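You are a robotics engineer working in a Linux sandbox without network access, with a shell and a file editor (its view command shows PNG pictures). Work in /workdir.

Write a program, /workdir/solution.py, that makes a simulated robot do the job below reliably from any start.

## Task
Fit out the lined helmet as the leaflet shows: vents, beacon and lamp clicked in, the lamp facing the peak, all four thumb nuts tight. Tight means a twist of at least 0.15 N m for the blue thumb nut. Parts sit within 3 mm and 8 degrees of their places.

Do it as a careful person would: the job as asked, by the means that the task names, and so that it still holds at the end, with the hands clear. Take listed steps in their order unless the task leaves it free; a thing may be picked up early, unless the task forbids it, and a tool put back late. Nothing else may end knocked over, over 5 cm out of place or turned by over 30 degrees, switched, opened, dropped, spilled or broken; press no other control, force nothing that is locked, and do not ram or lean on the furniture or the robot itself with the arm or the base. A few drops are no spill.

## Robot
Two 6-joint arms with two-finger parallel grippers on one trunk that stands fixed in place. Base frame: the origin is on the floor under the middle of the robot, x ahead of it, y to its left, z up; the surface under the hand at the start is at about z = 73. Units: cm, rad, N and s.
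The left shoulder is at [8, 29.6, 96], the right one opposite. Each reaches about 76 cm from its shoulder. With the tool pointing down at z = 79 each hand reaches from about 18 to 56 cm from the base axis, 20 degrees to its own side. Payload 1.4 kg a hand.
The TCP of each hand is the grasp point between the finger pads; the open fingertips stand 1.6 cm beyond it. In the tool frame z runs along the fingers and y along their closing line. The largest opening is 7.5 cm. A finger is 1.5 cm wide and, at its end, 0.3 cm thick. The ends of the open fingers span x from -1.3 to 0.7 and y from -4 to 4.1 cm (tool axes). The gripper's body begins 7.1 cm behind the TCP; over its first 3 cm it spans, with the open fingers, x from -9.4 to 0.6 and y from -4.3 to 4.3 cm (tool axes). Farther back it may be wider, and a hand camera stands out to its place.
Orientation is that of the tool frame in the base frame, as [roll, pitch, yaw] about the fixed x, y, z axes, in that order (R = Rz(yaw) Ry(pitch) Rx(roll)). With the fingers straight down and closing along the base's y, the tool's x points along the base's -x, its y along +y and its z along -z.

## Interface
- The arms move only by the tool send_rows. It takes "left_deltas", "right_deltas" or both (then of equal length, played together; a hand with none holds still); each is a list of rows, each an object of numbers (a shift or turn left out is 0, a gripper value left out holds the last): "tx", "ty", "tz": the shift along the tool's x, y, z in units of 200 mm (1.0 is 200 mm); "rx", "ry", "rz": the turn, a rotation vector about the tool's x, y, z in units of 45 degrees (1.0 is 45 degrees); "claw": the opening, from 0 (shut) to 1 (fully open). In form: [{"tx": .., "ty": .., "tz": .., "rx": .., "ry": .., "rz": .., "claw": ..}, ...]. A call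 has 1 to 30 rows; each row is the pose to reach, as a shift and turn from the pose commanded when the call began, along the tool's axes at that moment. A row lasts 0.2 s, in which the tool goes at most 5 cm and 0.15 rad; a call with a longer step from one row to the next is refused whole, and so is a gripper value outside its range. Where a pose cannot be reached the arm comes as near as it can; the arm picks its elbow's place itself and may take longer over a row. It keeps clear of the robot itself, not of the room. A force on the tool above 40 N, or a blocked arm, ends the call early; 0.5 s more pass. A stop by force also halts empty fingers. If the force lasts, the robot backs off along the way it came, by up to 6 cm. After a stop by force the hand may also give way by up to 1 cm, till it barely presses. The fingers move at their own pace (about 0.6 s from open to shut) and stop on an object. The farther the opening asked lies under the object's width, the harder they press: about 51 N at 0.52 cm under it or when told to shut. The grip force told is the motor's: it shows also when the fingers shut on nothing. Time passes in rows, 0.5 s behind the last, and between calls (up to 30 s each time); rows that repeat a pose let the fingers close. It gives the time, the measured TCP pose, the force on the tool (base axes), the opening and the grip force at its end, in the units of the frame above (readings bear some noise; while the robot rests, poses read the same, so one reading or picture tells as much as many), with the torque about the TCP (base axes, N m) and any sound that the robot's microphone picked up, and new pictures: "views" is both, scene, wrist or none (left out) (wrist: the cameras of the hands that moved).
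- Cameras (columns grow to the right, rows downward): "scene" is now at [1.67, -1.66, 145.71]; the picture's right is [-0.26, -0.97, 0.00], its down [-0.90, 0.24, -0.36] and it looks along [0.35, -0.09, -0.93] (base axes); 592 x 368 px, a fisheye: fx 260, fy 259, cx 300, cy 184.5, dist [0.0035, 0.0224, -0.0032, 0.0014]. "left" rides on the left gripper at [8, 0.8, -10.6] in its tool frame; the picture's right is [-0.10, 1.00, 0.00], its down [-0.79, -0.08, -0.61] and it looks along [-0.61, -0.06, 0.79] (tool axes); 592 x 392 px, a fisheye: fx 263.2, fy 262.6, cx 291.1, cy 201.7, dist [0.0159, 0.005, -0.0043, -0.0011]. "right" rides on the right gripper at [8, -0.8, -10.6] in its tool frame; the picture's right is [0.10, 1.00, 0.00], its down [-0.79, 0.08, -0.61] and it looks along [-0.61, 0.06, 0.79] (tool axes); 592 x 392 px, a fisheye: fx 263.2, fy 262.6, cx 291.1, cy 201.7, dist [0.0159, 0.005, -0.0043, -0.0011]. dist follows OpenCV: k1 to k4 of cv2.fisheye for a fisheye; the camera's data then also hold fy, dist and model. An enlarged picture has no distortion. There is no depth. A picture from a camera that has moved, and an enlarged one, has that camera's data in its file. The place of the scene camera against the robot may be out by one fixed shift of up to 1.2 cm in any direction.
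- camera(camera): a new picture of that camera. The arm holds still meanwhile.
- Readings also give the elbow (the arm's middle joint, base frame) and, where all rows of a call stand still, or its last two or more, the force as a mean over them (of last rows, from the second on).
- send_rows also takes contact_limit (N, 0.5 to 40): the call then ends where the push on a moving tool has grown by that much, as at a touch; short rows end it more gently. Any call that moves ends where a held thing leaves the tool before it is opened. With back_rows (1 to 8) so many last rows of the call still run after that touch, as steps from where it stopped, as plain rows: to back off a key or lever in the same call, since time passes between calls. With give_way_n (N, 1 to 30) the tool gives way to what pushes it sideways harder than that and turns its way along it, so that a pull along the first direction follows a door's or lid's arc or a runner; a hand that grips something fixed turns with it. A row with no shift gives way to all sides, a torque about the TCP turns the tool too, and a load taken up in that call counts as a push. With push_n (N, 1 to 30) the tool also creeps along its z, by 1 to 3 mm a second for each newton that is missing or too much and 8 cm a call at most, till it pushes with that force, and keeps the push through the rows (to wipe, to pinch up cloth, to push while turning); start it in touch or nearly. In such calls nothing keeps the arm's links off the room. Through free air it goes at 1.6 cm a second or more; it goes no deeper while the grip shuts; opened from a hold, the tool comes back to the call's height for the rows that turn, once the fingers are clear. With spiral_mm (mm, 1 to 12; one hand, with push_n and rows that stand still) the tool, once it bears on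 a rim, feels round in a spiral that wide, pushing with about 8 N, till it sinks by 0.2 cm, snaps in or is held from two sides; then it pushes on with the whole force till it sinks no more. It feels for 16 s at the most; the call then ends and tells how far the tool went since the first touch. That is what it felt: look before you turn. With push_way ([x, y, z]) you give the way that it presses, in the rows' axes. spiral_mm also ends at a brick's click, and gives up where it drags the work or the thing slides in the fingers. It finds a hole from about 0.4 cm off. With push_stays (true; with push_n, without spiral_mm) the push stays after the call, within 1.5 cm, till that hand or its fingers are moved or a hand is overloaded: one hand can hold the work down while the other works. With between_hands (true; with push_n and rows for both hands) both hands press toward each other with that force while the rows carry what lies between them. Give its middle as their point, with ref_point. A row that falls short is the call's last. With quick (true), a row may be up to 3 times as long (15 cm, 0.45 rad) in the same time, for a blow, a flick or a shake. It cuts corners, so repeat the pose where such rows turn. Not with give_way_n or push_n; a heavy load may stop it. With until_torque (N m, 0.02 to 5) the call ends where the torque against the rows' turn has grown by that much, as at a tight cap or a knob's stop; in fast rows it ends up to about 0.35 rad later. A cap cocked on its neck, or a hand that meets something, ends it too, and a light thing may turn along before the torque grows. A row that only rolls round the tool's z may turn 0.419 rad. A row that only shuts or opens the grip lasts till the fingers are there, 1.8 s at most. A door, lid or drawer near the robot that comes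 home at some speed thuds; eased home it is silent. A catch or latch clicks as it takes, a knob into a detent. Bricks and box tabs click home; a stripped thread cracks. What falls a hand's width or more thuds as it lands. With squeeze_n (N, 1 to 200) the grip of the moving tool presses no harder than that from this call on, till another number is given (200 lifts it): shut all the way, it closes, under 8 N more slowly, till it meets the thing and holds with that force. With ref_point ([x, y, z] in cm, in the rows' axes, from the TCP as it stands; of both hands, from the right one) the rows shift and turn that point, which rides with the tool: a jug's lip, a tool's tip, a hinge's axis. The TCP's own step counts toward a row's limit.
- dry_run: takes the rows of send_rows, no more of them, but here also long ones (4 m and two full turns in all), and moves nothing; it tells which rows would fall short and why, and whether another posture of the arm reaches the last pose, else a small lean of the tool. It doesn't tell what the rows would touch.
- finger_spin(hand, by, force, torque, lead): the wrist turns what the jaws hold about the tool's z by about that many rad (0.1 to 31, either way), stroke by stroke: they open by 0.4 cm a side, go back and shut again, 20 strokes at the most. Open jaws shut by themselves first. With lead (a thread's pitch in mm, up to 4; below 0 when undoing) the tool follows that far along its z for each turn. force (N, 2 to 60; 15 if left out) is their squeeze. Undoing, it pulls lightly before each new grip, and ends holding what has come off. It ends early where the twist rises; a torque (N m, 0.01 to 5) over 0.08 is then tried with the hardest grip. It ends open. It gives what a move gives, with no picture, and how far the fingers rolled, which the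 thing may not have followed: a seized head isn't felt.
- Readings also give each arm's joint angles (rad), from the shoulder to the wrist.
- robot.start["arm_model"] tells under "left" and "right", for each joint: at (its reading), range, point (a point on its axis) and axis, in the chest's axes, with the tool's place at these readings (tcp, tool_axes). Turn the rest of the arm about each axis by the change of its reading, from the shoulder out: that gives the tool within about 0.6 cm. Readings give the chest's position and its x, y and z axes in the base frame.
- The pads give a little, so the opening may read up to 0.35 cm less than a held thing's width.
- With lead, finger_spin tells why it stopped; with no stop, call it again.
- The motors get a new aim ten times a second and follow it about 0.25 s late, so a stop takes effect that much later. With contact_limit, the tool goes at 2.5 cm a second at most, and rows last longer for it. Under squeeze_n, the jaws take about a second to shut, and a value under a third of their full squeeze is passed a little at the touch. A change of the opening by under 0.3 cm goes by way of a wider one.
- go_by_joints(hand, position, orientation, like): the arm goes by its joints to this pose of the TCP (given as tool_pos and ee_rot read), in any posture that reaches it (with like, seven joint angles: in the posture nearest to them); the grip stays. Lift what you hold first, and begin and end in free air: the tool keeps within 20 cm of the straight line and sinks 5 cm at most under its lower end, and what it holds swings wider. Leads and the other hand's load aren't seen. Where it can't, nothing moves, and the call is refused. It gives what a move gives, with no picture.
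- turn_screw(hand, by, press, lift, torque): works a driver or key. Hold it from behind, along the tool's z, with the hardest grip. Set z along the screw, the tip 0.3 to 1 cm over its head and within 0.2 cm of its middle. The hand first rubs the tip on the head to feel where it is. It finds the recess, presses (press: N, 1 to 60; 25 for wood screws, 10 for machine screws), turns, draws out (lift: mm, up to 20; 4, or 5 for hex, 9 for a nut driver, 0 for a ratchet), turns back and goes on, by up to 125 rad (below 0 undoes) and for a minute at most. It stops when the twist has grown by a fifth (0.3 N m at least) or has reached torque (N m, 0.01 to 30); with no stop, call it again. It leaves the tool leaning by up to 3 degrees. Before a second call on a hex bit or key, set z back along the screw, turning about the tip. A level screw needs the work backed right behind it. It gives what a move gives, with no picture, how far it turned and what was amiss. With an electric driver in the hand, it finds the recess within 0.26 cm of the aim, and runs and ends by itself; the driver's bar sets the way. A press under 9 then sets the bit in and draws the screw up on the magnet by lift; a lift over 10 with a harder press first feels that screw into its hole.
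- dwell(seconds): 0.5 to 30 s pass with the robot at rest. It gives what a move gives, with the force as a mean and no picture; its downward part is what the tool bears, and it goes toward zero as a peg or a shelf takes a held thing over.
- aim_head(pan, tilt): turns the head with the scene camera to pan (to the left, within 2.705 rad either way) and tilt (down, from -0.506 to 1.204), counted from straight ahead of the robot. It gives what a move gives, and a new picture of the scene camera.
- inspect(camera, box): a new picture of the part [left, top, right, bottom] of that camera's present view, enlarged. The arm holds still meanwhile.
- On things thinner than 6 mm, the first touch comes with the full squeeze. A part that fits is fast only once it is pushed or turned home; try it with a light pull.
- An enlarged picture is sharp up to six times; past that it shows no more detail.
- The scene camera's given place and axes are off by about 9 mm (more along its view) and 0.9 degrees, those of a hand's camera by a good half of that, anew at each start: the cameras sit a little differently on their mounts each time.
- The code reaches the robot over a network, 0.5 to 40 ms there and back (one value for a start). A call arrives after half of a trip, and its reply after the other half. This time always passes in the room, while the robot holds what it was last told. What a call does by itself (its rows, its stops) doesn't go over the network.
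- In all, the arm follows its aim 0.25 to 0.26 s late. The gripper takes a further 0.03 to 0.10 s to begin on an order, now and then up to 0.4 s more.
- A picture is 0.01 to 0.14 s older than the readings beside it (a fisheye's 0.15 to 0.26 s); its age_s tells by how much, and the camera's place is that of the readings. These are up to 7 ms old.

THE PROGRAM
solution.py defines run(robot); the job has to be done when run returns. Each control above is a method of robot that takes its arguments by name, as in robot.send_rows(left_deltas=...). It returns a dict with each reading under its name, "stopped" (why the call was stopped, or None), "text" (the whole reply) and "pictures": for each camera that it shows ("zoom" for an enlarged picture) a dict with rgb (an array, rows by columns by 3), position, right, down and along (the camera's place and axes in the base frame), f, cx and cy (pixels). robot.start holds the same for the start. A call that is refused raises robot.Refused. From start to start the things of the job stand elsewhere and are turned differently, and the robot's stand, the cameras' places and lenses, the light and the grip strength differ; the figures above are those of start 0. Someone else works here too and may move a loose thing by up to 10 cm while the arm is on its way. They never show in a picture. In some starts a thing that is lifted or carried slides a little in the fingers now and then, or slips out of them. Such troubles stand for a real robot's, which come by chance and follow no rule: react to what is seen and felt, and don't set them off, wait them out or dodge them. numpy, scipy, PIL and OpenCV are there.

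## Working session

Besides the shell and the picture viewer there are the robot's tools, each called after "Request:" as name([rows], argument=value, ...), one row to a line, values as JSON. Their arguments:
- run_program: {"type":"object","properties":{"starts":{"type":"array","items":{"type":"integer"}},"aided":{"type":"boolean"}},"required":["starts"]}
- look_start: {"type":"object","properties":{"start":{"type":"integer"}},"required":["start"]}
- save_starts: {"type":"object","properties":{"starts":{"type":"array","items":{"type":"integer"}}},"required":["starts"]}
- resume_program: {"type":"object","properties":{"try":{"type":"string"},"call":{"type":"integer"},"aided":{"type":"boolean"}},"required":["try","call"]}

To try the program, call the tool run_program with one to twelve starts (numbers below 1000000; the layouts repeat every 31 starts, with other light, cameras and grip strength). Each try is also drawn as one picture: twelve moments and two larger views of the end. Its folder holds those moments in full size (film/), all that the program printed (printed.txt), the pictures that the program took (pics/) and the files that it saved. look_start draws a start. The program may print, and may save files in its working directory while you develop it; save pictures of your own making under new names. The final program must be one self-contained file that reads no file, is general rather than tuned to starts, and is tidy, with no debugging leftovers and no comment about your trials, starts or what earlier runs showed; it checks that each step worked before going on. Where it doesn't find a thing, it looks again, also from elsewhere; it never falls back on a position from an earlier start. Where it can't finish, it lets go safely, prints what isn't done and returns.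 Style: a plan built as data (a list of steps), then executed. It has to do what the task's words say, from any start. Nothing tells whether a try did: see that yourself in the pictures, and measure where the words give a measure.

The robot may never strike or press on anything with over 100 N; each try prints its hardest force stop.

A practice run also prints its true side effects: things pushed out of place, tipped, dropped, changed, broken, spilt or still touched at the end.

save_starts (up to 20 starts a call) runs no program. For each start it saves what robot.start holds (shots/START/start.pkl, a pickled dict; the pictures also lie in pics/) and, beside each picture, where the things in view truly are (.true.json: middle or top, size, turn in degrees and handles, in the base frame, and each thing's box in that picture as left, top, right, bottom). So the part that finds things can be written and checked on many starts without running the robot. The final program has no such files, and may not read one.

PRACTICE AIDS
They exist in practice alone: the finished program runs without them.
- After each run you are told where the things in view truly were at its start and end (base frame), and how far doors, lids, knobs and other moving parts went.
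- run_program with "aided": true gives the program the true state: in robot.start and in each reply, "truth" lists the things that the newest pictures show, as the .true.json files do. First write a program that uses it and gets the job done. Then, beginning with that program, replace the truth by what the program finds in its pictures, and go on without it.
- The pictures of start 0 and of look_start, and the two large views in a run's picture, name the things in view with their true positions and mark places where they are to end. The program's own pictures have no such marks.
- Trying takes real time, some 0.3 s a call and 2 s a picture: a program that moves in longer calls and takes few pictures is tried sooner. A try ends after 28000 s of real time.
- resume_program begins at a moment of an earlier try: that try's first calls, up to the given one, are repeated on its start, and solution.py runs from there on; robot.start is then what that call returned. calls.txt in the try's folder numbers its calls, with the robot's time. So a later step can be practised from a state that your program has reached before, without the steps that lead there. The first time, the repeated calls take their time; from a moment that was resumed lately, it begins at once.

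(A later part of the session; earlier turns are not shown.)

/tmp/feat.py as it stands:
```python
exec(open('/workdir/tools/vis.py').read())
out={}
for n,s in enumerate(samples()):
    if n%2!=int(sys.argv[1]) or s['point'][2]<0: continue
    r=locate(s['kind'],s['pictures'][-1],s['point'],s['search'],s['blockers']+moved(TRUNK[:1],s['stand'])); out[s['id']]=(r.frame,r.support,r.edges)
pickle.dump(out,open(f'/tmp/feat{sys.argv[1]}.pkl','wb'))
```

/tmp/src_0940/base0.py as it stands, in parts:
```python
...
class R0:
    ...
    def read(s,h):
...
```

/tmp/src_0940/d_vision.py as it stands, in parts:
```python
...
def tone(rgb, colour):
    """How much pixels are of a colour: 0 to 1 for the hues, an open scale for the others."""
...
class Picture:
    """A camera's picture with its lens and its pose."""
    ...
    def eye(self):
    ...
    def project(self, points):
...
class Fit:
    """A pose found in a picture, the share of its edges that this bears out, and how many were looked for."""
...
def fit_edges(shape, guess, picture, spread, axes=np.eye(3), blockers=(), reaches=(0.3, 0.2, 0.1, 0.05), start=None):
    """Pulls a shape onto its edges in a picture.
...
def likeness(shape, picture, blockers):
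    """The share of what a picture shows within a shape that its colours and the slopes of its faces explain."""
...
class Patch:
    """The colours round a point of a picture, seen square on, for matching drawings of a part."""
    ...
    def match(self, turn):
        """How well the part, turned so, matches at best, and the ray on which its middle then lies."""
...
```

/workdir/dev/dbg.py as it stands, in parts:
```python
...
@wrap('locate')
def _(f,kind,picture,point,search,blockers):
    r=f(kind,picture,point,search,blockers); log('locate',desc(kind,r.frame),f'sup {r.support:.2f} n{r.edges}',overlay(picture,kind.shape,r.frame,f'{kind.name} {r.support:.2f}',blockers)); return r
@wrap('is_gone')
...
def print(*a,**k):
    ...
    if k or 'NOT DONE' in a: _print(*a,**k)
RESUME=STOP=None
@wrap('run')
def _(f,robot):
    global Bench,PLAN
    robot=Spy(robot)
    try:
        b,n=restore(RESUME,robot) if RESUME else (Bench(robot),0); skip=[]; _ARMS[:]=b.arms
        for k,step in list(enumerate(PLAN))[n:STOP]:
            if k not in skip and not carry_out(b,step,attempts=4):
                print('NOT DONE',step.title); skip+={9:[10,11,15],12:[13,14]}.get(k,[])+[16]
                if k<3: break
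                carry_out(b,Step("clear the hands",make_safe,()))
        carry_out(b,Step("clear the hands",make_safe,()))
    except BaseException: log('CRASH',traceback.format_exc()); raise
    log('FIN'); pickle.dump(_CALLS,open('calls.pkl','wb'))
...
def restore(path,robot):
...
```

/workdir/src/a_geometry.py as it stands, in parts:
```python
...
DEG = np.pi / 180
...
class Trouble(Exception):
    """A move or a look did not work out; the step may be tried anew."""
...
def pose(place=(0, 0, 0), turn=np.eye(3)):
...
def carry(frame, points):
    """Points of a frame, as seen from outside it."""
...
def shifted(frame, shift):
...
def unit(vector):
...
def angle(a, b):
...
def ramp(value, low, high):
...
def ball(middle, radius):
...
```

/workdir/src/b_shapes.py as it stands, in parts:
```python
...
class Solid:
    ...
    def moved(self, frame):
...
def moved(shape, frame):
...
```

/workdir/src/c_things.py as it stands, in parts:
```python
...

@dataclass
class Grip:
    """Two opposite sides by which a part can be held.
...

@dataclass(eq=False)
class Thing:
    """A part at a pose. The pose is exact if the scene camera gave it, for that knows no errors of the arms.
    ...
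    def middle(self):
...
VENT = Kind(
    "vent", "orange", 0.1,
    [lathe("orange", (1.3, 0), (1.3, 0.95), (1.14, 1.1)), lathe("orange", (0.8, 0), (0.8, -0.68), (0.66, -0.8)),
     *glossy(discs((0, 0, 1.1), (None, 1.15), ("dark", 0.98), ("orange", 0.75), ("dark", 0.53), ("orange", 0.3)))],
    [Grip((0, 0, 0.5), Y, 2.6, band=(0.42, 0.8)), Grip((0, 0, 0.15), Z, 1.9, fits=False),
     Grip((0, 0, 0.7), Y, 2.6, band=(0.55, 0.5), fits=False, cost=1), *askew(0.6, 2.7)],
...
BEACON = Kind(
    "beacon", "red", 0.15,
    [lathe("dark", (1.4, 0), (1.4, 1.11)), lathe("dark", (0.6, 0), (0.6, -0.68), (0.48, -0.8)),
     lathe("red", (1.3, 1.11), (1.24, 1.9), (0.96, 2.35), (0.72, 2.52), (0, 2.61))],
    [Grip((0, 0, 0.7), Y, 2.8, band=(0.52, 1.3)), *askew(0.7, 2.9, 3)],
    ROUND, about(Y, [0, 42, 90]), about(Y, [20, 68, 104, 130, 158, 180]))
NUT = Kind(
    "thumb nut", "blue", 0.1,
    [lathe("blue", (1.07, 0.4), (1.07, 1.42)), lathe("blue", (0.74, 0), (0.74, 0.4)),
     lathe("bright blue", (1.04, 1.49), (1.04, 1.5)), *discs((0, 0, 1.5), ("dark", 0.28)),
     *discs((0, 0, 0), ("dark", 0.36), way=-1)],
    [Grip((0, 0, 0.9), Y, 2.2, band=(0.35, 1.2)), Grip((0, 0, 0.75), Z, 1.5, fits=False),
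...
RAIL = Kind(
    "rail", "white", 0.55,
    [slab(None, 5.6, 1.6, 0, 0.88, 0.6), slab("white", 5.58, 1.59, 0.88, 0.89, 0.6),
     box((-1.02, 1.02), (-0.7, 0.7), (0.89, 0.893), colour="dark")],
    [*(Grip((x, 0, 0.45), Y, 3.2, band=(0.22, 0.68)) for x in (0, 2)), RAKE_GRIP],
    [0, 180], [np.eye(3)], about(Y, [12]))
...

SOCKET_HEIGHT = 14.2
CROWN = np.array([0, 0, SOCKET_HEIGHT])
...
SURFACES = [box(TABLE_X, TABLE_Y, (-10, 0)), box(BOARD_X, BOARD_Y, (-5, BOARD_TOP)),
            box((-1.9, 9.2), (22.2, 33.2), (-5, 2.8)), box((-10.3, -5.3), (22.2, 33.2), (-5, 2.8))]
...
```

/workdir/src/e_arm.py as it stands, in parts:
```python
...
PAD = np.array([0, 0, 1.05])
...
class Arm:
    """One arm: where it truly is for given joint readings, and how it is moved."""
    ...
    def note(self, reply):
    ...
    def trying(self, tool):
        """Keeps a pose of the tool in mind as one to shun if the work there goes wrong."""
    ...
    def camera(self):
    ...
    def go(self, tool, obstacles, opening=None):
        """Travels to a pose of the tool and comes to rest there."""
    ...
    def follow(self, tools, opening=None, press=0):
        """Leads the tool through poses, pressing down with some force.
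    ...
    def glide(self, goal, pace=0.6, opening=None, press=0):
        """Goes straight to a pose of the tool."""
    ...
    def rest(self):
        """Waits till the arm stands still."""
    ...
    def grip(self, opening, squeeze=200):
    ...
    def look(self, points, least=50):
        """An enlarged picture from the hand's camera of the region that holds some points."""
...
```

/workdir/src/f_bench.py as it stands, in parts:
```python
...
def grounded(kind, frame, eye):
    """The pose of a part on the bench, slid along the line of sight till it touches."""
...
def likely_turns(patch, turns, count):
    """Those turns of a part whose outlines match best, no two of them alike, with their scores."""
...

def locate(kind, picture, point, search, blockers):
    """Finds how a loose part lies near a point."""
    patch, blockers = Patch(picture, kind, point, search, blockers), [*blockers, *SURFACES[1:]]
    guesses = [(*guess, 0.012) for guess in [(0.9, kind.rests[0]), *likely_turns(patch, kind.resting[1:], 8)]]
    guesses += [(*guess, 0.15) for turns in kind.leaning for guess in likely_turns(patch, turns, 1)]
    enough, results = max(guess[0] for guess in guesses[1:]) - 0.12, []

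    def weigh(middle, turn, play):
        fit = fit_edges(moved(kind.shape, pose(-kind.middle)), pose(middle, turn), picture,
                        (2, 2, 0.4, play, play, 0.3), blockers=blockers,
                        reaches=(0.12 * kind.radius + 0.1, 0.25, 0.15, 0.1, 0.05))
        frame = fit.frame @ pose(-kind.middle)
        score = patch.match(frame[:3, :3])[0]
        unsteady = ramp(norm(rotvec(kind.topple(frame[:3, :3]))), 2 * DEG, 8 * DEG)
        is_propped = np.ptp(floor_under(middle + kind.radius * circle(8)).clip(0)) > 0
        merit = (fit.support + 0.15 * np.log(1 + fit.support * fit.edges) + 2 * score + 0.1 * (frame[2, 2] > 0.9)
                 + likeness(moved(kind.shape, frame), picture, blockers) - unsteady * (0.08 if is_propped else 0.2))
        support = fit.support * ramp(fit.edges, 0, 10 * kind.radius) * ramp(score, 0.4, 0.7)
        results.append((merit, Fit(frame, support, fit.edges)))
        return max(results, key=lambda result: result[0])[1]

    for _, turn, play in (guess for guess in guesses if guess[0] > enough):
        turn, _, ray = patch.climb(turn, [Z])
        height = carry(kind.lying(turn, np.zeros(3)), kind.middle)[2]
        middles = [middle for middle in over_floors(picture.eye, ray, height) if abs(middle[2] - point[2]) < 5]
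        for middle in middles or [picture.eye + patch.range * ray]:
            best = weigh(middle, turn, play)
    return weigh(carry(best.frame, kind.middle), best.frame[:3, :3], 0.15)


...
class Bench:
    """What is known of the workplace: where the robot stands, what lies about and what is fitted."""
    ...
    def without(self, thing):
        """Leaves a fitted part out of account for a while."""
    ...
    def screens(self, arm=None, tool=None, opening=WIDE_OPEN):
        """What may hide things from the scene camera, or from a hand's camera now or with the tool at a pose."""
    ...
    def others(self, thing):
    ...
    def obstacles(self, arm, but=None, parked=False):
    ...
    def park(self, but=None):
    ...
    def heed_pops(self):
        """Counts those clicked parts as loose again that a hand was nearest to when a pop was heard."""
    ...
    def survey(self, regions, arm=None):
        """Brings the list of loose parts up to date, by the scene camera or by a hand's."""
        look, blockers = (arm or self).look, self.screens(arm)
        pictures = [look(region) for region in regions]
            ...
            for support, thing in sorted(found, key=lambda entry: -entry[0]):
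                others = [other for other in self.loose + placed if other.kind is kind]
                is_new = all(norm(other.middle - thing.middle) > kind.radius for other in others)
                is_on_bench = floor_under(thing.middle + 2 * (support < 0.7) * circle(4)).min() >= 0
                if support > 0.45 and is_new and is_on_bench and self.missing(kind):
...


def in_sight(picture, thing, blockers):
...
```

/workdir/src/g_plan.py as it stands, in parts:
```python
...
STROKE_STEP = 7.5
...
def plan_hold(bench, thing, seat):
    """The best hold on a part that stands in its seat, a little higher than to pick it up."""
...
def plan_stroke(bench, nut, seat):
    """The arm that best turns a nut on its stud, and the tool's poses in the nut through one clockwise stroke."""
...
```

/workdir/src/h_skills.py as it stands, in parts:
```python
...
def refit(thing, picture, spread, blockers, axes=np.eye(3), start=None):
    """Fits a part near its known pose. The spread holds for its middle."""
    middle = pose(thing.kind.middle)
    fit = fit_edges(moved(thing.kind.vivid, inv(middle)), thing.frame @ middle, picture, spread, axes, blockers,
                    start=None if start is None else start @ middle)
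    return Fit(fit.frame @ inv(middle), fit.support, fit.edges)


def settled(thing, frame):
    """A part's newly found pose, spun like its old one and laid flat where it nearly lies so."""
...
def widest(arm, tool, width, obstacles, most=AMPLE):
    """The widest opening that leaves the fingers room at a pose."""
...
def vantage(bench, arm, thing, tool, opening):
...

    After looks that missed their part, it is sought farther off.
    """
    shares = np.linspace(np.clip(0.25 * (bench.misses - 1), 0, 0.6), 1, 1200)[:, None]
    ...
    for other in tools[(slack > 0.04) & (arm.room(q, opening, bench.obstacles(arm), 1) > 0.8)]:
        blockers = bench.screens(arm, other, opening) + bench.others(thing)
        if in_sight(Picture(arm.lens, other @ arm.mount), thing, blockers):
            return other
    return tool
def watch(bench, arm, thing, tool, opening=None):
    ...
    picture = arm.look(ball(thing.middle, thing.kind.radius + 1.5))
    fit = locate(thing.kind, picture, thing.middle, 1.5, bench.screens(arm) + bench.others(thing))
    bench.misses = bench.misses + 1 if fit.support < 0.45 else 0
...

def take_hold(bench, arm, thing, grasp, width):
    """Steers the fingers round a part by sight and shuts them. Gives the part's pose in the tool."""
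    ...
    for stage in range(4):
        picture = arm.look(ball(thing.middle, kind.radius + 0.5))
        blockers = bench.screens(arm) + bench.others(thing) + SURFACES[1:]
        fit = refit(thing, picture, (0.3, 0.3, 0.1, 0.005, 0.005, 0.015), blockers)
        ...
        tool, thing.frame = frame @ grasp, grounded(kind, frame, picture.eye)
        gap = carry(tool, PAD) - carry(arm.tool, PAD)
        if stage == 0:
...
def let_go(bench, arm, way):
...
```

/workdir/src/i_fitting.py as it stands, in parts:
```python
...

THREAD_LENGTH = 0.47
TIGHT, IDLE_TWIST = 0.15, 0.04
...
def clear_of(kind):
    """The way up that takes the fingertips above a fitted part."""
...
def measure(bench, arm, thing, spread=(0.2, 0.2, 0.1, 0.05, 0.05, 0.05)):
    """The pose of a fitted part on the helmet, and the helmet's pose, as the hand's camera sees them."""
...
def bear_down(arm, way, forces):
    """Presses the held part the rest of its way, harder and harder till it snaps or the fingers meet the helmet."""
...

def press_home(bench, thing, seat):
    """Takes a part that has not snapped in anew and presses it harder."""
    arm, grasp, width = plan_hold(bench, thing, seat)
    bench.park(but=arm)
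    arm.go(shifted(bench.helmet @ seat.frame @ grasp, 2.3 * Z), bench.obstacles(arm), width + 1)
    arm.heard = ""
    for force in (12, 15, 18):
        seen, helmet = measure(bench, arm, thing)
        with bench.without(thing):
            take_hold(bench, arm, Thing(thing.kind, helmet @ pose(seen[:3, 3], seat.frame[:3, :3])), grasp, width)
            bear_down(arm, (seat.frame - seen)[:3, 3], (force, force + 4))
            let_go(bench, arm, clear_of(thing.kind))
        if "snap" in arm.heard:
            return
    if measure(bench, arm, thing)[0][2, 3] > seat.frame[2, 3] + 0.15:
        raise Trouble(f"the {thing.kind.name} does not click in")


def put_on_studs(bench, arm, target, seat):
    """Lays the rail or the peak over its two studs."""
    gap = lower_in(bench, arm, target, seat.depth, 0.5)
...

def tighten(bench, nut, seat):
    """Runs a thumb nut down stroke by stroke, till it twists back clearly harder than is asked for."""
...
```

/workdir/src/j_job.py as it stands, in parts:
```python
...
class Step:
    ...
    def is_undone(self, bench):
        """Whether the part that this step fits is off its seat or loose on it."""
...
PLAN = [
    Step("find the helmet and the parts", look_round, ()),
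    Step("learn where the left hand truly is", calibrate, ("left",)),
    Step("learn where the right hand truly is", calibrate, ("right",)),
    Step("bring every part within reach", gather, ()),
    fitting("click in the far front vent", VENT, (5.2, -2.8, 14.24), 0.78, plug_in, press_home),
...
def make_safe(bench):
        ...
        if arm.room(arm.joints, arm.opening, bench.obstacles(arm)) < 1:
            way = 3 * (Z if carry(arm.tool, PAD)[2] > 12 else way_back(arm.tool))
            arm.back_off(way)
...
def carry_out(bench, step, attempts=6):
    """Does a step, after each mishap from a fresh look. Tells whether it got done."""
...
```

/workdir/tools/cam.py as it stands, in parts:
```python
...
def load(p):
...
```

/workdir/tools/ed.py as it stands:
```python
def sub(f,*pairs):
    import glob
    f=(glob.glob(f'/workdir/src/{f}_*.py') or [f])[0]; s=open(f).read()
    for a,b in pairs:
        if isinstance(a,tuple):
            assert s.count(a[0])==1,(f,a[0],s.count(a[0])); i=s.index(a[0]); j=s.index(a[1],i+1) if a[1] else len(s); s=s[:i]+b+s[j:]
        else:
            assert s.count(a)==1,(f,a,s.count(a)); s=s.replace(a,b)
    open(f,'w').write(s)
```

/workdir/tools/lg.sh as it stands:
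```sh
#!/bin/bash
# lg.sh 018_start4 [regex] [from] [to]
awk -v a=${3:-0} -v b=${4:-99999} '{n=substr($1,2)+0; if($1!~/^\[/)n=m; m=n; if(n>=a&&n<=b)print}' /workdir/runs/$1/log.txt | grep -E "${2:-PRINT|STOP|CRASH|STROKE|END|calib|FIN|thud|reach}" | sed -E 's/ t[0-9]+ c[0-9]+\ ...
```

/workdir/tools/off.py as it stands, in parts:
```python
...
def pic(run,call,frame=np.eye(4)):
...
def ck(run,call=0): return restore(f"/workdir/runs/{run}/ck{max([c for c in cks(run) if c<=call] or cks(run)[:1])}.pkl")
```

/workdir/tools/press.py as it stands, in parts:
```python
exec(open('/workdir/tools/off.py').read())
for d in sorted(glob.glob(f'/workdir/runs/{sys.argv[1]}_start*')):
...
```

```bash
cd /workdir && python3 - <<'E'
import sys; sys.path.insert(0,'tools')
from ed import sub
sub('j',("@dataclass\nclass Step","@dataclass(eq=False)\nclass Step"))
sub('i',(("def press_home(","def put_on_studs"),'''def press_home(bench, thing, seat):
    """Takes a part that has not snapped in anew and presses it harder."""
    arm, grasp, width = plan_hold(bench, thing, seat)
    bench.park(but=arm)
    with arm.trying(bench.helmet @ seat.frame @ grasp):
        arm.go(shifted(bench.helmet @ seat.frame @ grasp, 2 * Z), bench.obstacles(arm), width + 1)
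        arm.heard = ""
        for force in (12, 15, 18):
            seen, helmet = measure(bench, arm, thing)
            with bench.without(thing):
                take_hold(bench, arm, Thing(thing.kind, helmet @ pose(seen[:3, 3], seat.frame[:3, :3])), grasp, width)
                bear_down(arm, (seat.frame - seen)[:3, 3], (force, force + 4))
                let_go(bench, arm, clear_of(thing.kind))
            if "snap" in arm.heard:
                return
        if measure(bench, arm, thing)[0][2, 3] > seat.frame[2, 3] + 0.15:
            raise Trouble(f"the {thing.kind.name} does not click in")


'''),
(("def tighten(",None),'''def turn_once(arm, tools, height):
    """Grips a thumb nut at some height over its seat and turns it by a stroke or till it is tight.

    Gives the poses that lead back, and the twist at the end.
    """
    at, twist, last = 0, 0, len(tools) - 1
    press = 2 * (height > THREAD_LENGTH - 0.07)
    arm.grip(0)
    while at < last and twist < 2 * TIGHT:
        onward = min(at + (last if height > NEARLY_DOWN else 4 if twist < 0.7 * TIGHT else 1), last)
        arm.follow(tools[at + 1:onward + 1], press=press)
        at, twist = onward, arm.twist() - IDLE_TWIST
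    if press:
        arm.glide(arm.tool)
    return tools[at - 1::-1], twist


def tighten(bench, nut, seat):
    """Runs a thumb nut down stroke by stroke, till it twists back clearly harder than is asked for."""
    arm, stroke = plan_stroke(bench, nut, seat)
    tools, spread = bench.helmet @ seat.frame @ stroke, (0.03, 0.03, 0.2, 0.03, 0.03, 0.03)
    bench.park(but=arm)
    opening = min(widest(arm, tool, 2.2, bench.obstacles(arm, but=nut), 1.4) for tool in tools)
    with arm.trying(tools[len(tools) // 2]):
        arm.go(shifted(tools[0], (seat.depth + 1.2) * Z), bench.obstacles(arm), opening)
        for _ in range(16):
            seen, helmet = measure(bench, arm, nut, spread)
            height = seen[2, 3] - seat.frame[2, 3]
            nut.frame = shifted(seat.frame, np.clip(height, 0, THREAD_LENGTH) * Z)
            tools = helmet @ pose(seen[:3, 3]) @ stroke
            arm.glide(tools[0], pace=0.4)
            for _ in range(round(np.clip(7 * height, 0.7, 1.5) * 360 / STROKE_STEP / (len(tools) - 1))):
                back, twist = turn_once(arm, tools, height)
                if twist >= 2 * TIGHT and height <= NEARLY_DOWN:
                    let_go(bench, arm, clear_of(NUT))
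                    if measure(bench, arm, nut, spread)[0][2, 3] > seat.frame[2, 3] + 0.2:
                        raise Trouble("the thumb nut is stuck above its seat")
                    return
                arm.grip(opening)
                arm.follow(back)
                if twist > 3 * TIGHT:
                    break
        raise Trouble("the thumb nut does not get tight")


'''),("THREAD_LENGTH = 0.47","THREAD_LENGTH, NEARLY_DOWN = 0.47, 0.22"))
sub('dev/dbg.py',(("        b,n=restore(RESUME","        carry_out(b,Step(\"clear the hands\",make_safe,()))\n    except"),"""        b,n=restore(RESUME,robot) if RESUME else (Bench(robot),0); skip=PLAN[STOP or 99:]; _ARMS[:]=b.arms; due=PLAN[n:STOP]
        for _ in range(34):
            if not due: break
            if not carry_out(b,due[0],attempts=4):
                k=PLAN.index(due[0]); print('NOT DONE',due[0].title); skip+=[PLAN[j] for j in {9:[10,11,15],12:[13,14]}.get(k,[])+[k]]
                if k<3: break
                carry_out(b,Step("clear the hands",make_safe,()))
            b.heed_pops(); due=[s for s in PLAN if (s in due[1:] or s.is_undone(b)) and s not in skip]
"""),("RESUME=STOP=None","RESUME=STOP=None\nArm.pops=[]; Arm.shunned=[]; Bench.misses=0"))
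open('tools/off.py','a').write('''
Arm.pops=[]; Arm.shunned=[]; Bench.misses=0
def view(run,call,k,load=None):
    "bench, arm k with its joints at the inspect call, and that picture"
    bench,_=ck(run,call); arm=bench.arms[k]; C={c[0]:c for c in pickle.load(open(f'/workdir/runs/{run}/calls.pkl','rb'))}; m=call
    while 'left_width' not in C[m][2]: m-=1
    arm.note({**C[m][2],'text':''}); arm.load=load
    return bench,arm,pic(run,call,arm.camera)
''')
E
grep -n "Step(\"clear" dev/dbg.py; for r in "126 250 261" "126 530 543" "134 262 291"; do set -- $r; W=120 tools/lg.sh 024_start$1 'PLAN|locate|refit|inch|PRINT' $2 $3; done
```

```text
150:                carry_out(b,Step("clear the hands",make_safe,()))
152:        carry_out(b,Step("clear the hands",make_safe,()))
[252] PLAN vent [16.92 22.1 .96] tilt 0 yaw 11 left w2.6 cost 3.4 pitch 30->30 seat vent [-5.2 -2.8 14.4] tilt 0 yaw -45
[252] PLAN vent [16.14 33.72 1.] tilt 178 yaw 167 left w2.6 cost 7.7 pitch 51->-40 REST vent [-15. 32.5 2.5] tilt 90 yaw
[255] locate vent [17.07 21.99 .95] tilt 0 yaw -3 sup .98 n166 o88
[257] refit [-0. -.02 -.14 .19 .38 -.06] sup .97 n173 o89
[259] refit [.22 -.08 -.11 .21 .25 -.72] sup .97 n174 o90
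[260] inch [-.15 .09 -.38] got [-.16 -.09 -.52]
[261] refit [-.5 -0. .13 -.84 -.88 .52] sup .38 n167 o91
[261] PRINT click in the near front vent: the vent has moved
[536] locate nut [15.36 -7.71 .88] tilt 0 yaw 7 sup .83 n41 o176
[536] PLAN nut [15.46 -7.74 .76] tilt 0 yaw 7 right w2.2 cost 3.6 pitch 30->30 seat nut [0. 4.2 16.45] tilt 0 yaw -30
[539] locate nut [15.57 -7.5 .6] tilt 2 yaw -13 sup .79 n124 o177
[541] refit [.2 .2 -.01 .48 -.37 -.8] sup .76 n134 o178
[543] refit [-.17 -.36 -.15 -2.27 2.51 -.28] sup .29 n140 o179
[543] PRINT screw the rail's rear nut tight: the nut has moved
[266] PLAN beacon [-12.11 39.57 1.4] tilt 90 yaw -7 left w2.8 cost 3.8 pitch -15->33 REST beacon [-10. 15. 2.81] tilt 42
[269] locate beacon [-12.13 39.42 1.28] tilt 91 yaw -28 sup .92 n111 o101
[271] refit [.05 -.05 -.01 -0. .16 1.55] sup .74 n38 o102
[273] refit [.03 .09 -.01 -.27 -0. 2.04] sup .21 n39 o103
[273] PRINT click in the beacon: the beacon has moved
[284] locate beacon [-12.06 39.57 1.29] tilt 89 yaw 150 sup .84 n51 o105
[284] PLAN beacon [-12.11 39.51 1.41] tilt 89 yaw 150 left w2.8 cost 3.8 pitch -14->33 REST beacon [-10. 15. 2.81] tilt 
[287] locate beacon [-12.15 39.52 1.32] tilt 91 yaw -15 sup .94 n110 o106
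[289] refit [.03 .01 -.01 -.16 .5 2.96] sup .83 n38 o107
[291] refit [.08 .14 -0. -.08 .45 .66] sup .28 n39 o108
[291] PRINT click in the beacon: the beacon has moved
```

```bash
cd /workdir && python3 tools/mont.py /tmp/m.png 4 360 runs/024_start126/o09[01].jpg runs/024_start126/o17[89].jpg runs/024_start134/o10[1238].jpg;  W=120 tools/lg.sh 024_start134 'PLAN|locate|refit|inch|PRINT' 292 320
```

```text
[301] locate beacon [-11.95 39.71 .97] tilt 90 yaw 176 sup .85 n50 o110
[301] PLAN beacon [-12.11 39.51 1.39] tilt 90 yaw 176 left w2.8 cost 3.8 pitch -15->33 REST beacon [-10. 15. 2.81] tilt 
[304] locate beacon [-12.13 39.5 1.41] tilt 90 yaw -90 sup .96 n110 o111
[306] refit [.02 -.07 -.01 .03 .12 .78] sup .86 n38 o112
[308] refit [-.01 0. -.01 -.44 .09 2.93] sup .66 n39 o113
[309] inch [.23 .03 .08] got [.39 .11 .07]
[310] refit [.09 .15 -0. .03 -.14 .02] sup .69 n39 o114
[315] refit [0. -0. 0. -0. 0. -0.] sup .73 n39 o115
[315] refit [.03 -.01 .02 -.06 1.01 .07] sup .80 n39 o116
```

View /tmp/m.png

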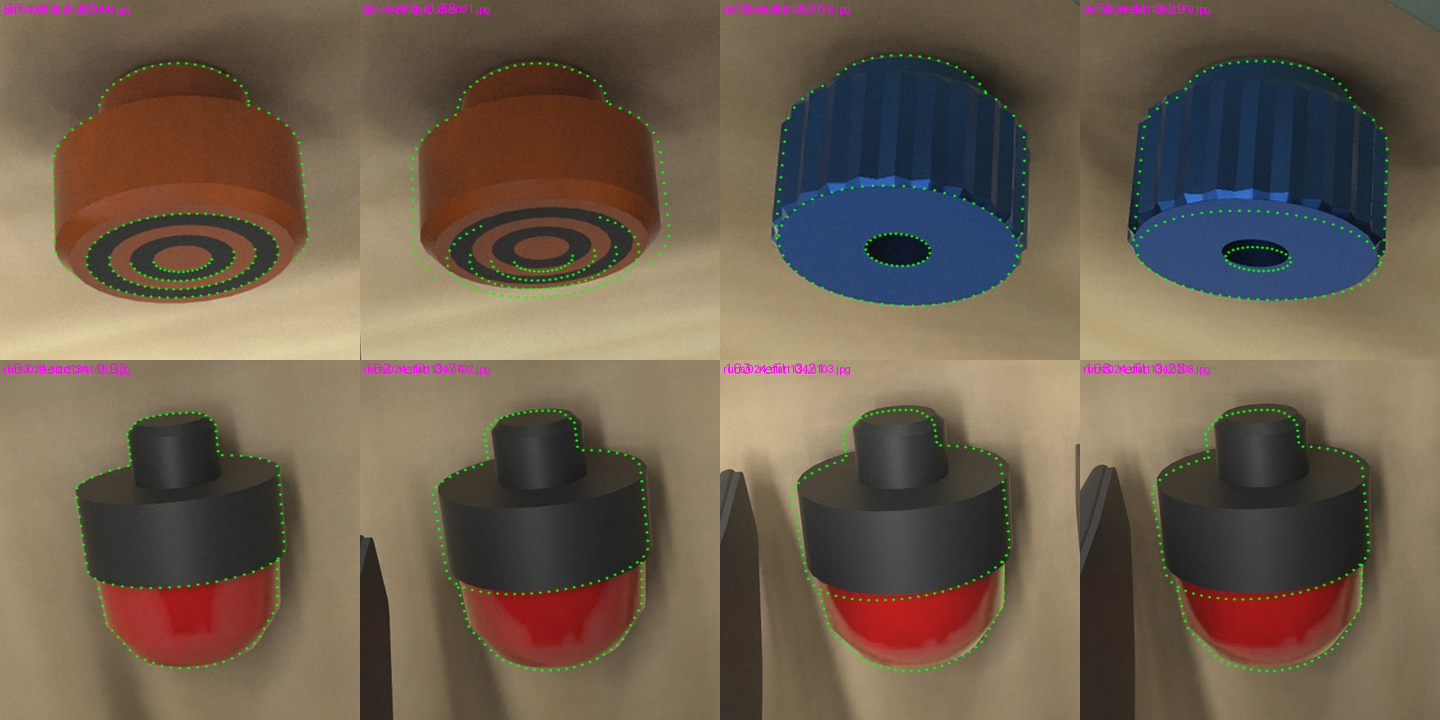

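```bash
cd /workdir && cat > /tmp/p6.py <<'E'
exec(open('/workdir/tools/off.py').read())
cases=[('126',261,0,VENT,(17.07,21.99,.95),259),('126',543,1,NUT,(15.57,-7.5,.75),541),('134',273,0,BEACON,(-12.13,39.5,1.4),269),('134',291,0,BEACON,(-12.13,39.5,1.4),287),('133',358,0,BEACON,(18,36.8,1.4),350)]
for run,call,k,kind,p,prev in cases:
    b,arm,P=view('024_start'+run,call,k); B=b.screens(arm)+SURFACES[1:]
    f=locate(kind,P,np.array(p),1.5,B); print(kind.name,carry(f.frame,kind.middle),round(f.support,2),'tilt',round(angle(f.frame[:3,2],Z)/DEG))
    th=Thing(kind,f.frame); T=settled(th,f.frame); m=pose(kind.middle)
    for shape,sz,reaches in product(('vivid','shape')[kind is not BEACON:],(.1,.25),((.3,.2,.1,.05),(.45,.3,.2,.15,.1,.05))):
        r=np.random.default_rng(0); S=[];E=[]
        for i in range(15):
            g=shifted(grounded(kind,T,P.eye),r.normal(0,(.2,.2,.1)))
            x=fit_edges(moved(getattr(kind,shape),inv(m)),g@m,P,(.3,.3,sz,.005,.005,.015),blockers=B,reaches=reaches); S.append(x.support); E.append(x.frame[:3,3])
        print('   ',shape,sz,len(reaches),np.percentile(S,(0,20,50)),np.mean(E,0),np.std(E,0))
E
OMP_NUM_THREADS=1 python3 /tmp/p6.py
```

```text
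vent [16.99 21.8   0.68] 0.97 tilt 1
    shape 0.1 4 [0.21 0.94 0.97] [16.94 21.8   0.69] [0.16 0.01 0.03]
    shape 0.1 6 [0.96 0.97 0.97] [16.98 21.8   0.68] [0. 0. 0.]
    shape 0.25 4 [0.21 0.94 0.97] [16.95 21.79  0.68] [0.16 0.01 0.02]
    shape 0.25 6 [0.97 0.97 0.97] [17.   21.8   0.68] [0. 0. 0.]
thumb nut [15.6  -7.7   0.48] 0.82 tilt 1
    shape 0.1 4 [0.79 0.79 0.79] [15.56 -7.73  0.5 ] [0.02 0.01 0.01]
    shape 0.1 6 [0.79 0.79 0.79] [15.56 -7.73  0.5 ] [0.02 0.01 0.01]
    shape 0.25 4 [0.79 0.8  0.8 ] [15.6  -7.71  0.48] [0.01 0.01 0.  ]
    shape 0.25 6 [0.8 0.8 0.8] [15.6  -7.71  0.48] [0.01 0.01 0.  ]
beacon [-12.1   39.39   1.33] 0.84 tilt 91
    vivid 0.1 4 [0.1  0.16 0.19] [-12.1   39.43   1.4 ] [0.02 0.04 0.07]
    vivid 0.1 6 [0.07 0.11 0.14] [-12.11  39.43   1.4 ] [0.02 0.04 0.07]
    vivid 0.25 4 [0.15 0.25 0.31] [-12.09  39.44   1.37] [0.01 0.03 0.07]
    vivid 0.25 6 [0.09 0.17 0.25] [-12.09  39.44   1.37] [0.02 0.03 0.07]
    shape 0.1 4 [0.81 0.83 0.83] [-12.1   39.38   1.38] [0.   0.   0.01]
    shape 0.1 6 [0.81 0.83 0.83] [-12.1   39.38   1.38] [0.   0.   0.01]
    shape 0.25 4 [0.81 0.83 0.83] [-12.1   39.38   1.38] [0. 0. 0.]
    shape 0.25 6 [0.83 0.83 0.83] [-12.1   39.38   1.37] [0. 0. 0.]
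beacon [-12.09  39.58   1.36] 0.84 tilt 91
    vivid 0.1 4 [0.19 0.24 0.32] [-12.08  39.63   1.4 ] [0.01 0.04 0.07]
    vivid 0.1 6 [0.15 0.3  0.34] [-12.08  39.63   1.4 ] [0.01 0.04 0.07]
    vivid 0.25 4 [0.21 0.33 0.37] [-12.07  39.66   1.36] [0.01 0.03 0.07]
    vivid 0.25 6 [0.23 0.35 0.38] [-12.08  39.66   1.36] [0.01 0.03 0.07]
    shape 0.1 4 [0.8  0.82 0.82] [-12.1   39.57   1.42] [0.   0.   0.01]
    shape 0.1 6 [0.8  0.82 0.82] [-12.1   39.57   1.42] [0.   0.   0.01]
    shape 0.25 4 [0.82 0.82 0.82] [-12.1   39.57   1.42] [0. 0. 0.]
    shape 0.25 6 [0.82 0.82 0.82] [-12.1   39.57   1.42] [0. 0. 0.]
beacon [17.8  36.37  1.13] 0.41 tilt 42
    vivid 0.1 4 [0.29 0.3  0.39] [16.77 36.45  1.37] [0.16 0.01 0.03]
    vivid 0.1 6 [0.3  0.31 0.38] [16.77 36.45  1.37] [0.16 0.01 0.03]
    vivid 0.25 4 [0.24 0.32 0.45] [16.83 36.45  1.36] [0.2  0.01 0.04]
    vivid 0.25 6 [0.24 0.32 0.44] [16.83 36.45  1.36] [0.2  0.01 0.04]
    shape 0.1 4 [0.28 0.33 0.34] [16.95 36.45  1.31] [0.14 0.01 0.03]
    shape 0.1 6 [0.24 0.27 0.28] [16.87 36.47  1.29] [0.12 0.01 0.04]
    shape 0.25 4 [0.3  0.34 0.35] [17.12 36.43  1.27] [0.19 0.02 0.03]
    shape 0.25 6 [0.24 0.25 0.26] [17.04 36.45  1.2 ] [0.16 0.03 0.06]
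```

```bash
cd /workdir && python3 - <<'E'
import sys; sys.path.insert(0,'tools')
from ed import sub
sub('h',(("    middle = pose(thing.kind.middle)\n    fit = fit_edges","    return Fit(fit.frame @ inv(middle)"),'''    middle, shape = pose(thing.kind.middle), thing.kind.vivid if thing.middle[2] > ON_HELMET else thing.kind.shape
    fit = fit_edges(moved(shape, inv(middle)), thing.frame @ middle, picture, spread, axes, blockers,
                    (0.15 + max(spread[:3]), 0.3, 0.2, 0.15, 0.1, 0.05), None if start is None else start @ middle)
'''),
("def take_hold(",'''def sight_part(bench, arm, thing):
    """Where the hand's camera finds the part that the fingers are about to take, unless it is hidden."""
    blockers = bench.screens(arm) + bench.others(thing) + SURFACES[1:]
    for doubt, enough in ((1, 0.6), (3, 0.4)):
        picture = arm.look(ball(thing.middle, thing.kind.radius + 0.5))
        fit = refit(thing, picture, np.r_[0.3, 0.3, doubt * np.array([0.1, 0.005, 0.005, 0.015])], blockers)
        if fit.edges < 20 or fit.support > enough:
            return thing.frame if fit.edges < 20 else settled(thing, fit.frame)
        arm.rest()
    raise Trouble(f"the {thing.kind.name} is not where it was")


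def take_hold('''),
(("        picture = arm.look(ball(thing.middle, kind.radius + 0.5))\n        blockers","        gap = carry(tool, PAD)"),'''        frame = sight_part(bench, arm, thing)
        tool, thing.frame = frame @ grasp, grounded(kind, frame, arm.camera[:3, 3])
'''))
sub('c',("SOCKET_HEIGHT = 14.2","ON_HELMET, SOCKET_HEIGHT = 12, 14.2"))
sub('j',("[2] > 12 else","[2] > ON_HELMET else"))
E
cat > /tmp/p7.py <<'E'
exec(open('/workdir/tools/off.py').read())
for call in (526,534,545,553,557):
    b,arm,P=view('024_start127',call,1); B=b.screens(arm); p=np.array((-6.5,-20,1.65))
    f=locate(RAIL,P,p,1.5,B); pa=Patch(P,RAIL,p,1.5,B); t=tone(cv2.GaussianBlur(P.rgb,(0,0),2),'white'); u=P.project(p+np.array([(0,2,.45),(3.5,2,-.45),(-3.5,0,-.45)])).astype(int)
    print(call,round(f.support,2),round(pa.match(f.frame[:3,:3])[0],2),t[u[:,1],u[:,0]],P.rgb[u[:,1],u[:,0]].tolist())
E
OMP_NUM_THREADS=1 python3 /tmp/p7.py; grep -h "locate rail" runs/02[14]_*/log.txt | grep -oE "sup [0-9.]+" | awk '$2>0.3{print $2}' | sort | head -30 | tr '\n' ' '
```

```text
526 0.16 0.46 [9.56 9.06 8.93] [[112, 116, 116], [99, 115, 106], [92, 108, 97]]
534 0.15 0.45 [9.44 8.9  8.8 ] [[108, 112, 109], [92, 108, 99], [88, 106, 94]]
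545 0.16 0.46 [9.4  8.86 8.74] [[100, 104, 103], [92, 106, 98], [85, 100, 92]]
553 0.17 0.46 [9.56 9.05 8.9 ] [[111, 115, 112], [97, 114, 104], [95, 110, 101]]
557 0.14 0.45 [9.5  8.96 8.84] [[112, 118, 115], [92, 107, 99], [85, 102, 92]]
0.31 0.31 0.32 0.34 0.36 0.36 0.36 0.38 0.38 0.39 0.63 0.80 0.81 0.81 0.82 0.82 0.82 0.83 0.83 0.84 0.84 0.84 0.84 0.84 0.84 0.84 0.84 0.84 0.84 0.84 
```

```bash
cd /workdir && python3 - <<'E'
import sys; sys.path.insert(0,'tools')
from ed import sub
sub('d',("(np.minimum(red, blue) - 2 * np.abs(b)) / 0.5","(np.minimum(red, blue) - 2 * np.abs(b) + 2 * np.minimum(a, 0)) / 0.5"),
("            main = ramp(main, np.median(main), np.percentile(main, 98) + 0.01)","            main -= np.median(main)\n            main = ramp(main, 0, np.clip(np.percentile(main, 98), 0.01, 1.3))"))
E
export OMP_NUM_THREADS=1; python3 /tmp/p7.py; sed "s/or s\['point'\]\[2\]<0/or s['point'][2]<0 or s['kind'].colour!='white'/" /tmp/feat.py > /tmp/featw.py; (python3 /tmp/featw.py 0 & python3 /tmp/featw.py 1; wait); python3 /tmp/show.py; ls tools; cat tools/vis.py | head -30
```

```text
526 0.86 0.86 [9.43 8.51 8.38] [[112, 116, 116], [99, 115, 106], [92, 108, 97]]
534 0.89 0.87 [9.31 8.31 8.23] [[108, 112, 109], [92, 108, 99], [88, 106, 94]]
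545 0.86 0.86 [9.27 8.3  8.15] [[100, 104, 103], [92, 106, 98], [85, 100, 92]]
553 0.88 0.86 [9.4  8.5  8.31] [[111, 115, 112], [97, 114, 104], [95, 110, 101]]
557 0.87 0.86 [9.33 8.43 8.27] [[112, 118, 115], [92, 107, 99], [85, 102, 92]]
('peak', 1) [0.82 0.84 0.84 0.84] [0.23 0.24 0.25 0.85]
('rail', 1) [0.88 0.88 0.88 0.89] [0.23 0.23 0.26 0.33]
('peak', 2) [0.05 0.13 0.75 0.79] []
('rail', 2) [0.8  0.84 0.84 0.84] []
ba.py
ba2.py
ba3.py
board.py
body.py
body2.py
build.py
cam.py
carve.py
chroma.py
data.py
dims.py
ed.py
feas.py
fing.py
hard.py
kin1.py
lay.py
lg.sh
lint.py
mont.py
off.py
plot.py
press.py
seats.py
slice.py
stiff.py
stud.py
vis.py
exec(open('/workdir/tools/off.py').read())
cv2.setNumThreads(1)
NAMES={'vent':'vent plug','beacon':'red beacon','thumb nut':'blue thumb nut','lamp':'helmet lamp','rail':'lamp rail','peak':'helmet peak'}
def samples(pat='020_*'):
    for f in sorted(glob.glob(f'/workdir/runs/{pat}/samples.pkl')):
        S,tiles=restore(f)
        for i,s in enumerate(S):
            s['id']=f"{f.split('start')[1].split('/')[0]}.{i}"; k=s['kind']
            T=[t for t in (s['truth'] or []) if t['name']==NAMES[k.name] and norm(carry(s['stand'],t['centre'])[:2]-s['point'][:2])<max(2.5,.8*k.radius)]
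            s['t']=T[0] if T else None; yield s
def wrong(s,F):
    t,k=s['t'],s['kind']; e=abs(angle(F[:3,2],Z)/DEG-t['tilt'])
    if not k.is_round and t['tilt']<30: m=180 if k is RAIL else 360; e=max(e,abs((np.arctan2(F[1,0],F[0,0])/DEG-t['yaw']+m/2)%m-m/2))
    return e
def crop(p,shape,T,txt,blockers=(),size=200):
    c=p.project(carry(T,np.concatenate([s.points for s in shape]))); k=size/(np.ptp(c,axis=0).max()*1.4+20); c=(c.min(0)+c.max(0))/2
    im=cv2.warpAffine(p.rgb,np.c_[np.eye(2)*k,size/2-k*c],(size,size),flags=cv2.INTER_CUBIC)
    for x in (p.project(outline(moved(shape,T),p,blockers)[0])-c)*k+size/2: cv2.circle(im,tuple(int(v) for v in (x*8).round()),7,(0,255,0),-1,cv2.LINE_AA,3)
    cv2.putText(im,txt,(2,12),0,.42,(255,0,255),1); return im
```

View /tmp/m.png

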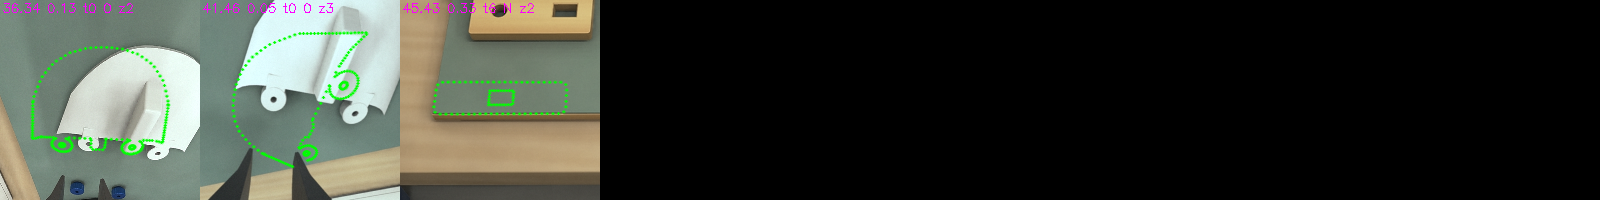

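```bash
cd /workdir && for k in peak vent beacon nut lamp; do echo $k; grep -H "locate.* $k" runs/024_*/log.txt | awk '{for(i=1;i<=NF;i++) if($i=="sup" && $(i+1)<0.68 && $(i+1)>0.3) print substr($1,15),$(i+1),$NF}' | sed 's/\/log.txt//' | tr '\n' ';'; echo; done; echo; grep -H " helmet \[" runs/024_*/log.txt | awk '{for(i=1;i<=NF;i++) if($i=="sup" && $(i+1)<0.6) print substr($1,15),$(i+1),$(i+2),$NF}' | sed 's/\/log.txt//' | tr '\n' ';'
```

```text
peak

vent
126:[371 0.62 o125;136:[13 0.45 o2;136:[15 0.39 o4;136:[112 0.44 o36;138:[15 0.52 o4;94:[14 0.51 o3;94:[16 0.44 o5;
beacon
94:[369 0.64 o126;94:[375 0.59 o128;94:[381 0.59 o130;94:[388 0.66 o132;
nut
137:[217 0.52 o70;
lamp


126:[431 0.58 n578 o148;126:[1057 0.59 n575 o299;
```

```bash
cd /workdir && W=150 tools/lg.sh 024_start94 'PLAN|locate|vantage' 360 400; python3 tools/mont.py /tmp/m.png 5 300 runs/024_start94/o1{26,28,30,32,33}.jpg runs/024_start126/o{125,148,299}.jpg runs/024_start94/o003.jpg runs/024_start138/o004.jpg
```

```text
[365] PLAN beacon [-4.53 31.72 3.6] tilt 0 yaw 0 left w2.8 cost 1.0 pitch 25->25 seat beacon [-0. 9.4 15.14] tilt 0 yaw -15
[369] locate beacon [-3.34 32.5 2.64] tilt 42 yaw -136 sup .64 n91 o126
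[369] PLAN beacon [-3.56 32.49 2.84] tilt 42 yaw -8 left w2.8 cost 4.8 pitch 11->-30 seat beacon [-0. 9.4 15.14] tilt 0 yaw 45
[372] locate beacon [-3.55 32.12 2.76] tilt 41 yaw 174 sup .70 n106 o127
[372] PLAN beacon [-3.57 32.1 2.81] tilt 42 yaw -13 left w2.8 cost 2.9 pitch -8->-50 seat beacon [0. 9.4 15.14] tilt 0 yaw 60
[375] locate beacon [-3.76 32.61 2.64] tilt 42 yaw -110 sup .59 n105 o128
[375] PLAN beacon [-3.81 32.62 2.81] tilt 42 yaw -2 left w2.9 cost 9.7 pitch 49->-25 REST beacon [-10. 15. 2.81] tilt 42 yaw 40
[378] locate beacon [-3.32 32.15 2.73] tilt 42 yaw -180 sup .86 n72 o129
[378] PLAN beacon [-3.45 32.07 2.79] tilt 42 yaw -13 left w2.8 cost 3.1 pitch -8->-50 seat beacon [-0. 9.4 15.14] tilt 0 yaw 75
[381] locate beacon [-3.75 32.63 2.51] tilt 42 yaw -108 sup .59 n107 o130
[381] PLAN beacon [-3.84 32.62 2.81] tilt 42 yaw -1 left w2.9 cost 9.6 pitch 48->-25 REST beacon [-10. 15. 2.81] tilt 42 yaw 40
[384] locate beacon [-3.29 32.21 2.64] tilt 42 yaw 178 sup .87 n68 o131
[384] PLAN beacon [-3.56 32.04 2.77] tilt 42 yaw -13 left w2.8 cost 2.9 pitch -9->-50 seat beacon [0. 9.4 15.14] tilt 0 yaw 60
[388] locate beacon [-3.47 32.12 2.79] tilt 47 yaw 178 sup .66 n106 o132
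```

View /tmp/m.png

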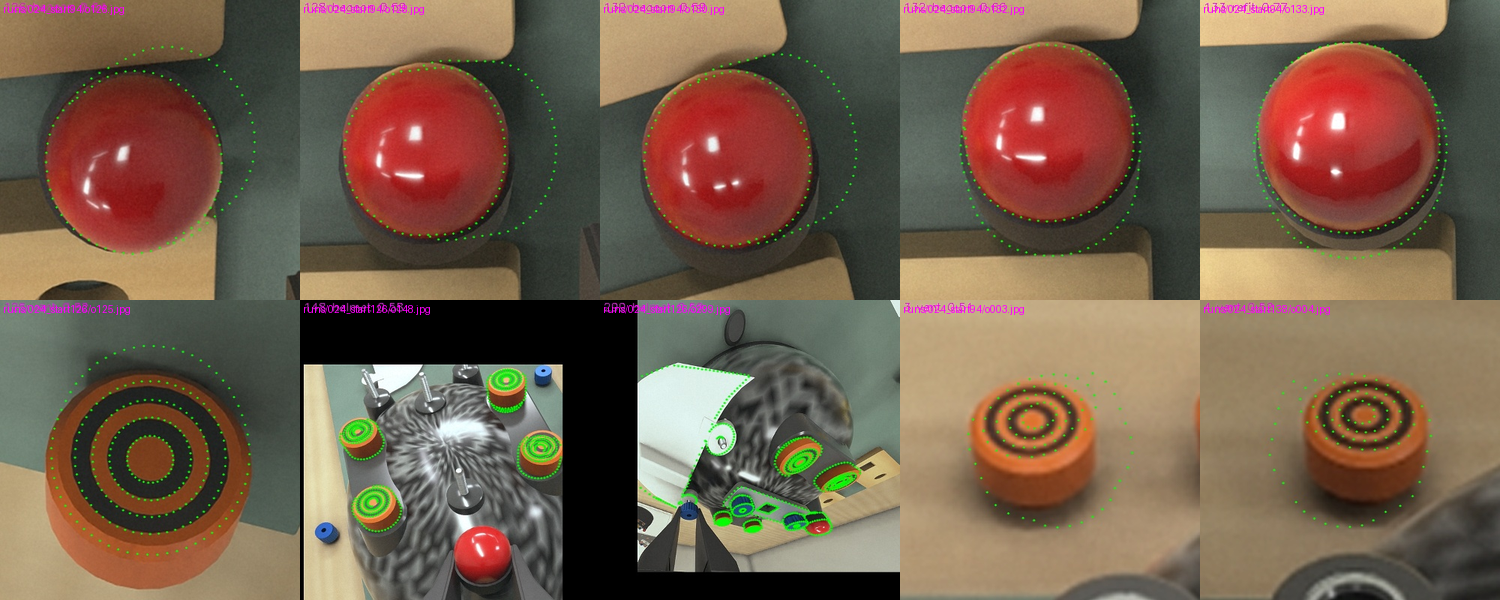

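```bash
cd /workdir && python3 - <<'E'
import sys; sys.path.insert(0,'tools')
from ed import sub
sub('f',("""                others = [other for other in self.loose + placed if other.kind is kind]
                is_new = all(norm(other.middle - thing.middle) > kind.radius for other in others)
""","""                apart = [other.middle - thing.middle for other in self.loose + placed if other.kind is kind]
                is_new = all(norm(np.cross(way, unit(thing.middle - close.eye))) > 0.7 * kind.radius for way in apart)
"""),
('''def locate(kind, picture, point, search, blockers):
    """Finds how a loose part lies near a point."""''','''def locate(kind, picture, point, search, blockers, expected=np.eye(3)):
    """Finds how a loose part lies near a point. In doubt it is taken to be tilted as expected."""'''),
("[(0.9, kind.rests[0]), *likely_turns(patch, kind.resting[1:], 8)]]","[(0.9, expected), *likely_turns(patch, kind.resting, 8)]]"),
("0.1 * (frame[2, 2] > 0.9)\n                 + likeness(moved(kind.shape, frame), picture, blockers) - unsteady * (0.08 if is_propped else 0.2))",
 "0.1 * is_expected\n                 + likeness(moved(kind.shape, frame), picture, blockers) - unsteady * (0.08 if is_propped else 0.2))"),
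("        merit = (fit.support","        is_expected = frame[:3, 2] @ expected[:, 2] > 0.9\n        merit = (fit.support"))
sub('h',("    fit = locate(thing.kind, picture, thing.middle, 1.5, bench.screens(arm) + bench.others(thing))",
"    fit = locate(thing.kind, picture, thing.middle, 1.5, bench.screens(arm) + bench.others(thing), thing.frame[:3, :3])"),
("""        blockers = bench.screens(arm, other, opening) + bench.others(thing)
        if in_sight(Picture(arm.lens, other @ arm.mount), thing, blockers):
""","""        view, blockers = Picture(arm.lens, other @ arm.mount), bench.screens(arm, other, opening) + bench.others(thing)
        is_end_on = thing.kind is BEACON and angle(view.eye - thing.middle, thing.frame[:3, 2]) < 35 * DEG
        if not is_end_on and in_sight(view, thing, blockers):
"""),
("    After looks that missed their part, it is sought farther off.\n","    After looks that missed their part, it is sought farther off. The beacon's dome alone does not show how it lies.\n"))
sub('dev/dbg.py',("def _(f,kind,picture,point,search,blockers):\n    r=f(kind,picture,point,search,blockers)","def _(f,kind,picture,point,search,blockers,*a):\n    r=f(kind,picture,point,search,blockers,*a)"))
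E
cat > /tmp/p8.py <<'E'
exec(open('/workdir/tools/off.py').read())
b,arm,P=view('024_start94',378,0); p=np.array((-3.45,32.1,2.8)); f=locate(BEACON,P,p,1.5,b.screens(arm)); R=f.frame[:3,:3]; print(R[:,2],f.support)
for call in (369,372,375,381,388):
    b,arm,P=view('024_start94',call,0); f=locate(BEACON,P,p,1.5,b.screens(arm),R); print(call,f.frame[:3,2],round(f.support,2))
E
export OMP_NUM_THREADS=1; python3 /tmp/p8.py;  python3 /tmp/p4.py | tail -2 | cut -c1-200; (python3 /tmp/feat.py 0 & python3 /tmp/feat.py 1; wait); python3 /tmp/show.py
```

```text
[-0.66  0.1   0.74] 0.860753391374649
369 [-0.66  0.08  0.74] 0.74
372 [-0.66  0.08  0.75] 0.71
375 [-0.72  0.07  0.69] 0.66
381 [-0.71  0.06  0.7 ] 0.67
388 [-0.72  0.07  0.69] 0.65
no free way for the left arm
2.1359801292419434
('vent', 1) [0.88 0.89 0.9  0.93] [0.98]
('beacon', 1) [0.73 0.85 0.86 0.87] [0.89]
('thumb nut', 1) [0.47 0.79 0.8  0.83] []
('lamp', 1) [0.83 0.83 0.83 0.84] [0.97]
('peak', 1) [0.82 0.84 0.84 0.84] [0.23 0.24 0.25 0.85]
('rail', 1) [0.88 0.88 0.88 0.89] [0.23 0.23 0.26 0.33]
('vent', 2) [0.75 0.94 0.94 0.95] []
('beacon', 2) [0.82 0.83 0.83 0.84] []
('thumb nut', 2) [0.69 0.7  0.74 0.76] [0.]
('lamp', 2) [0.76 0.81 0.86 0.87] [0.96]
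('peak', 2) [0.05 0.13 0.75 0.79] []
('rail', 2) [0.8  0.84 0.84 0.84] []
```

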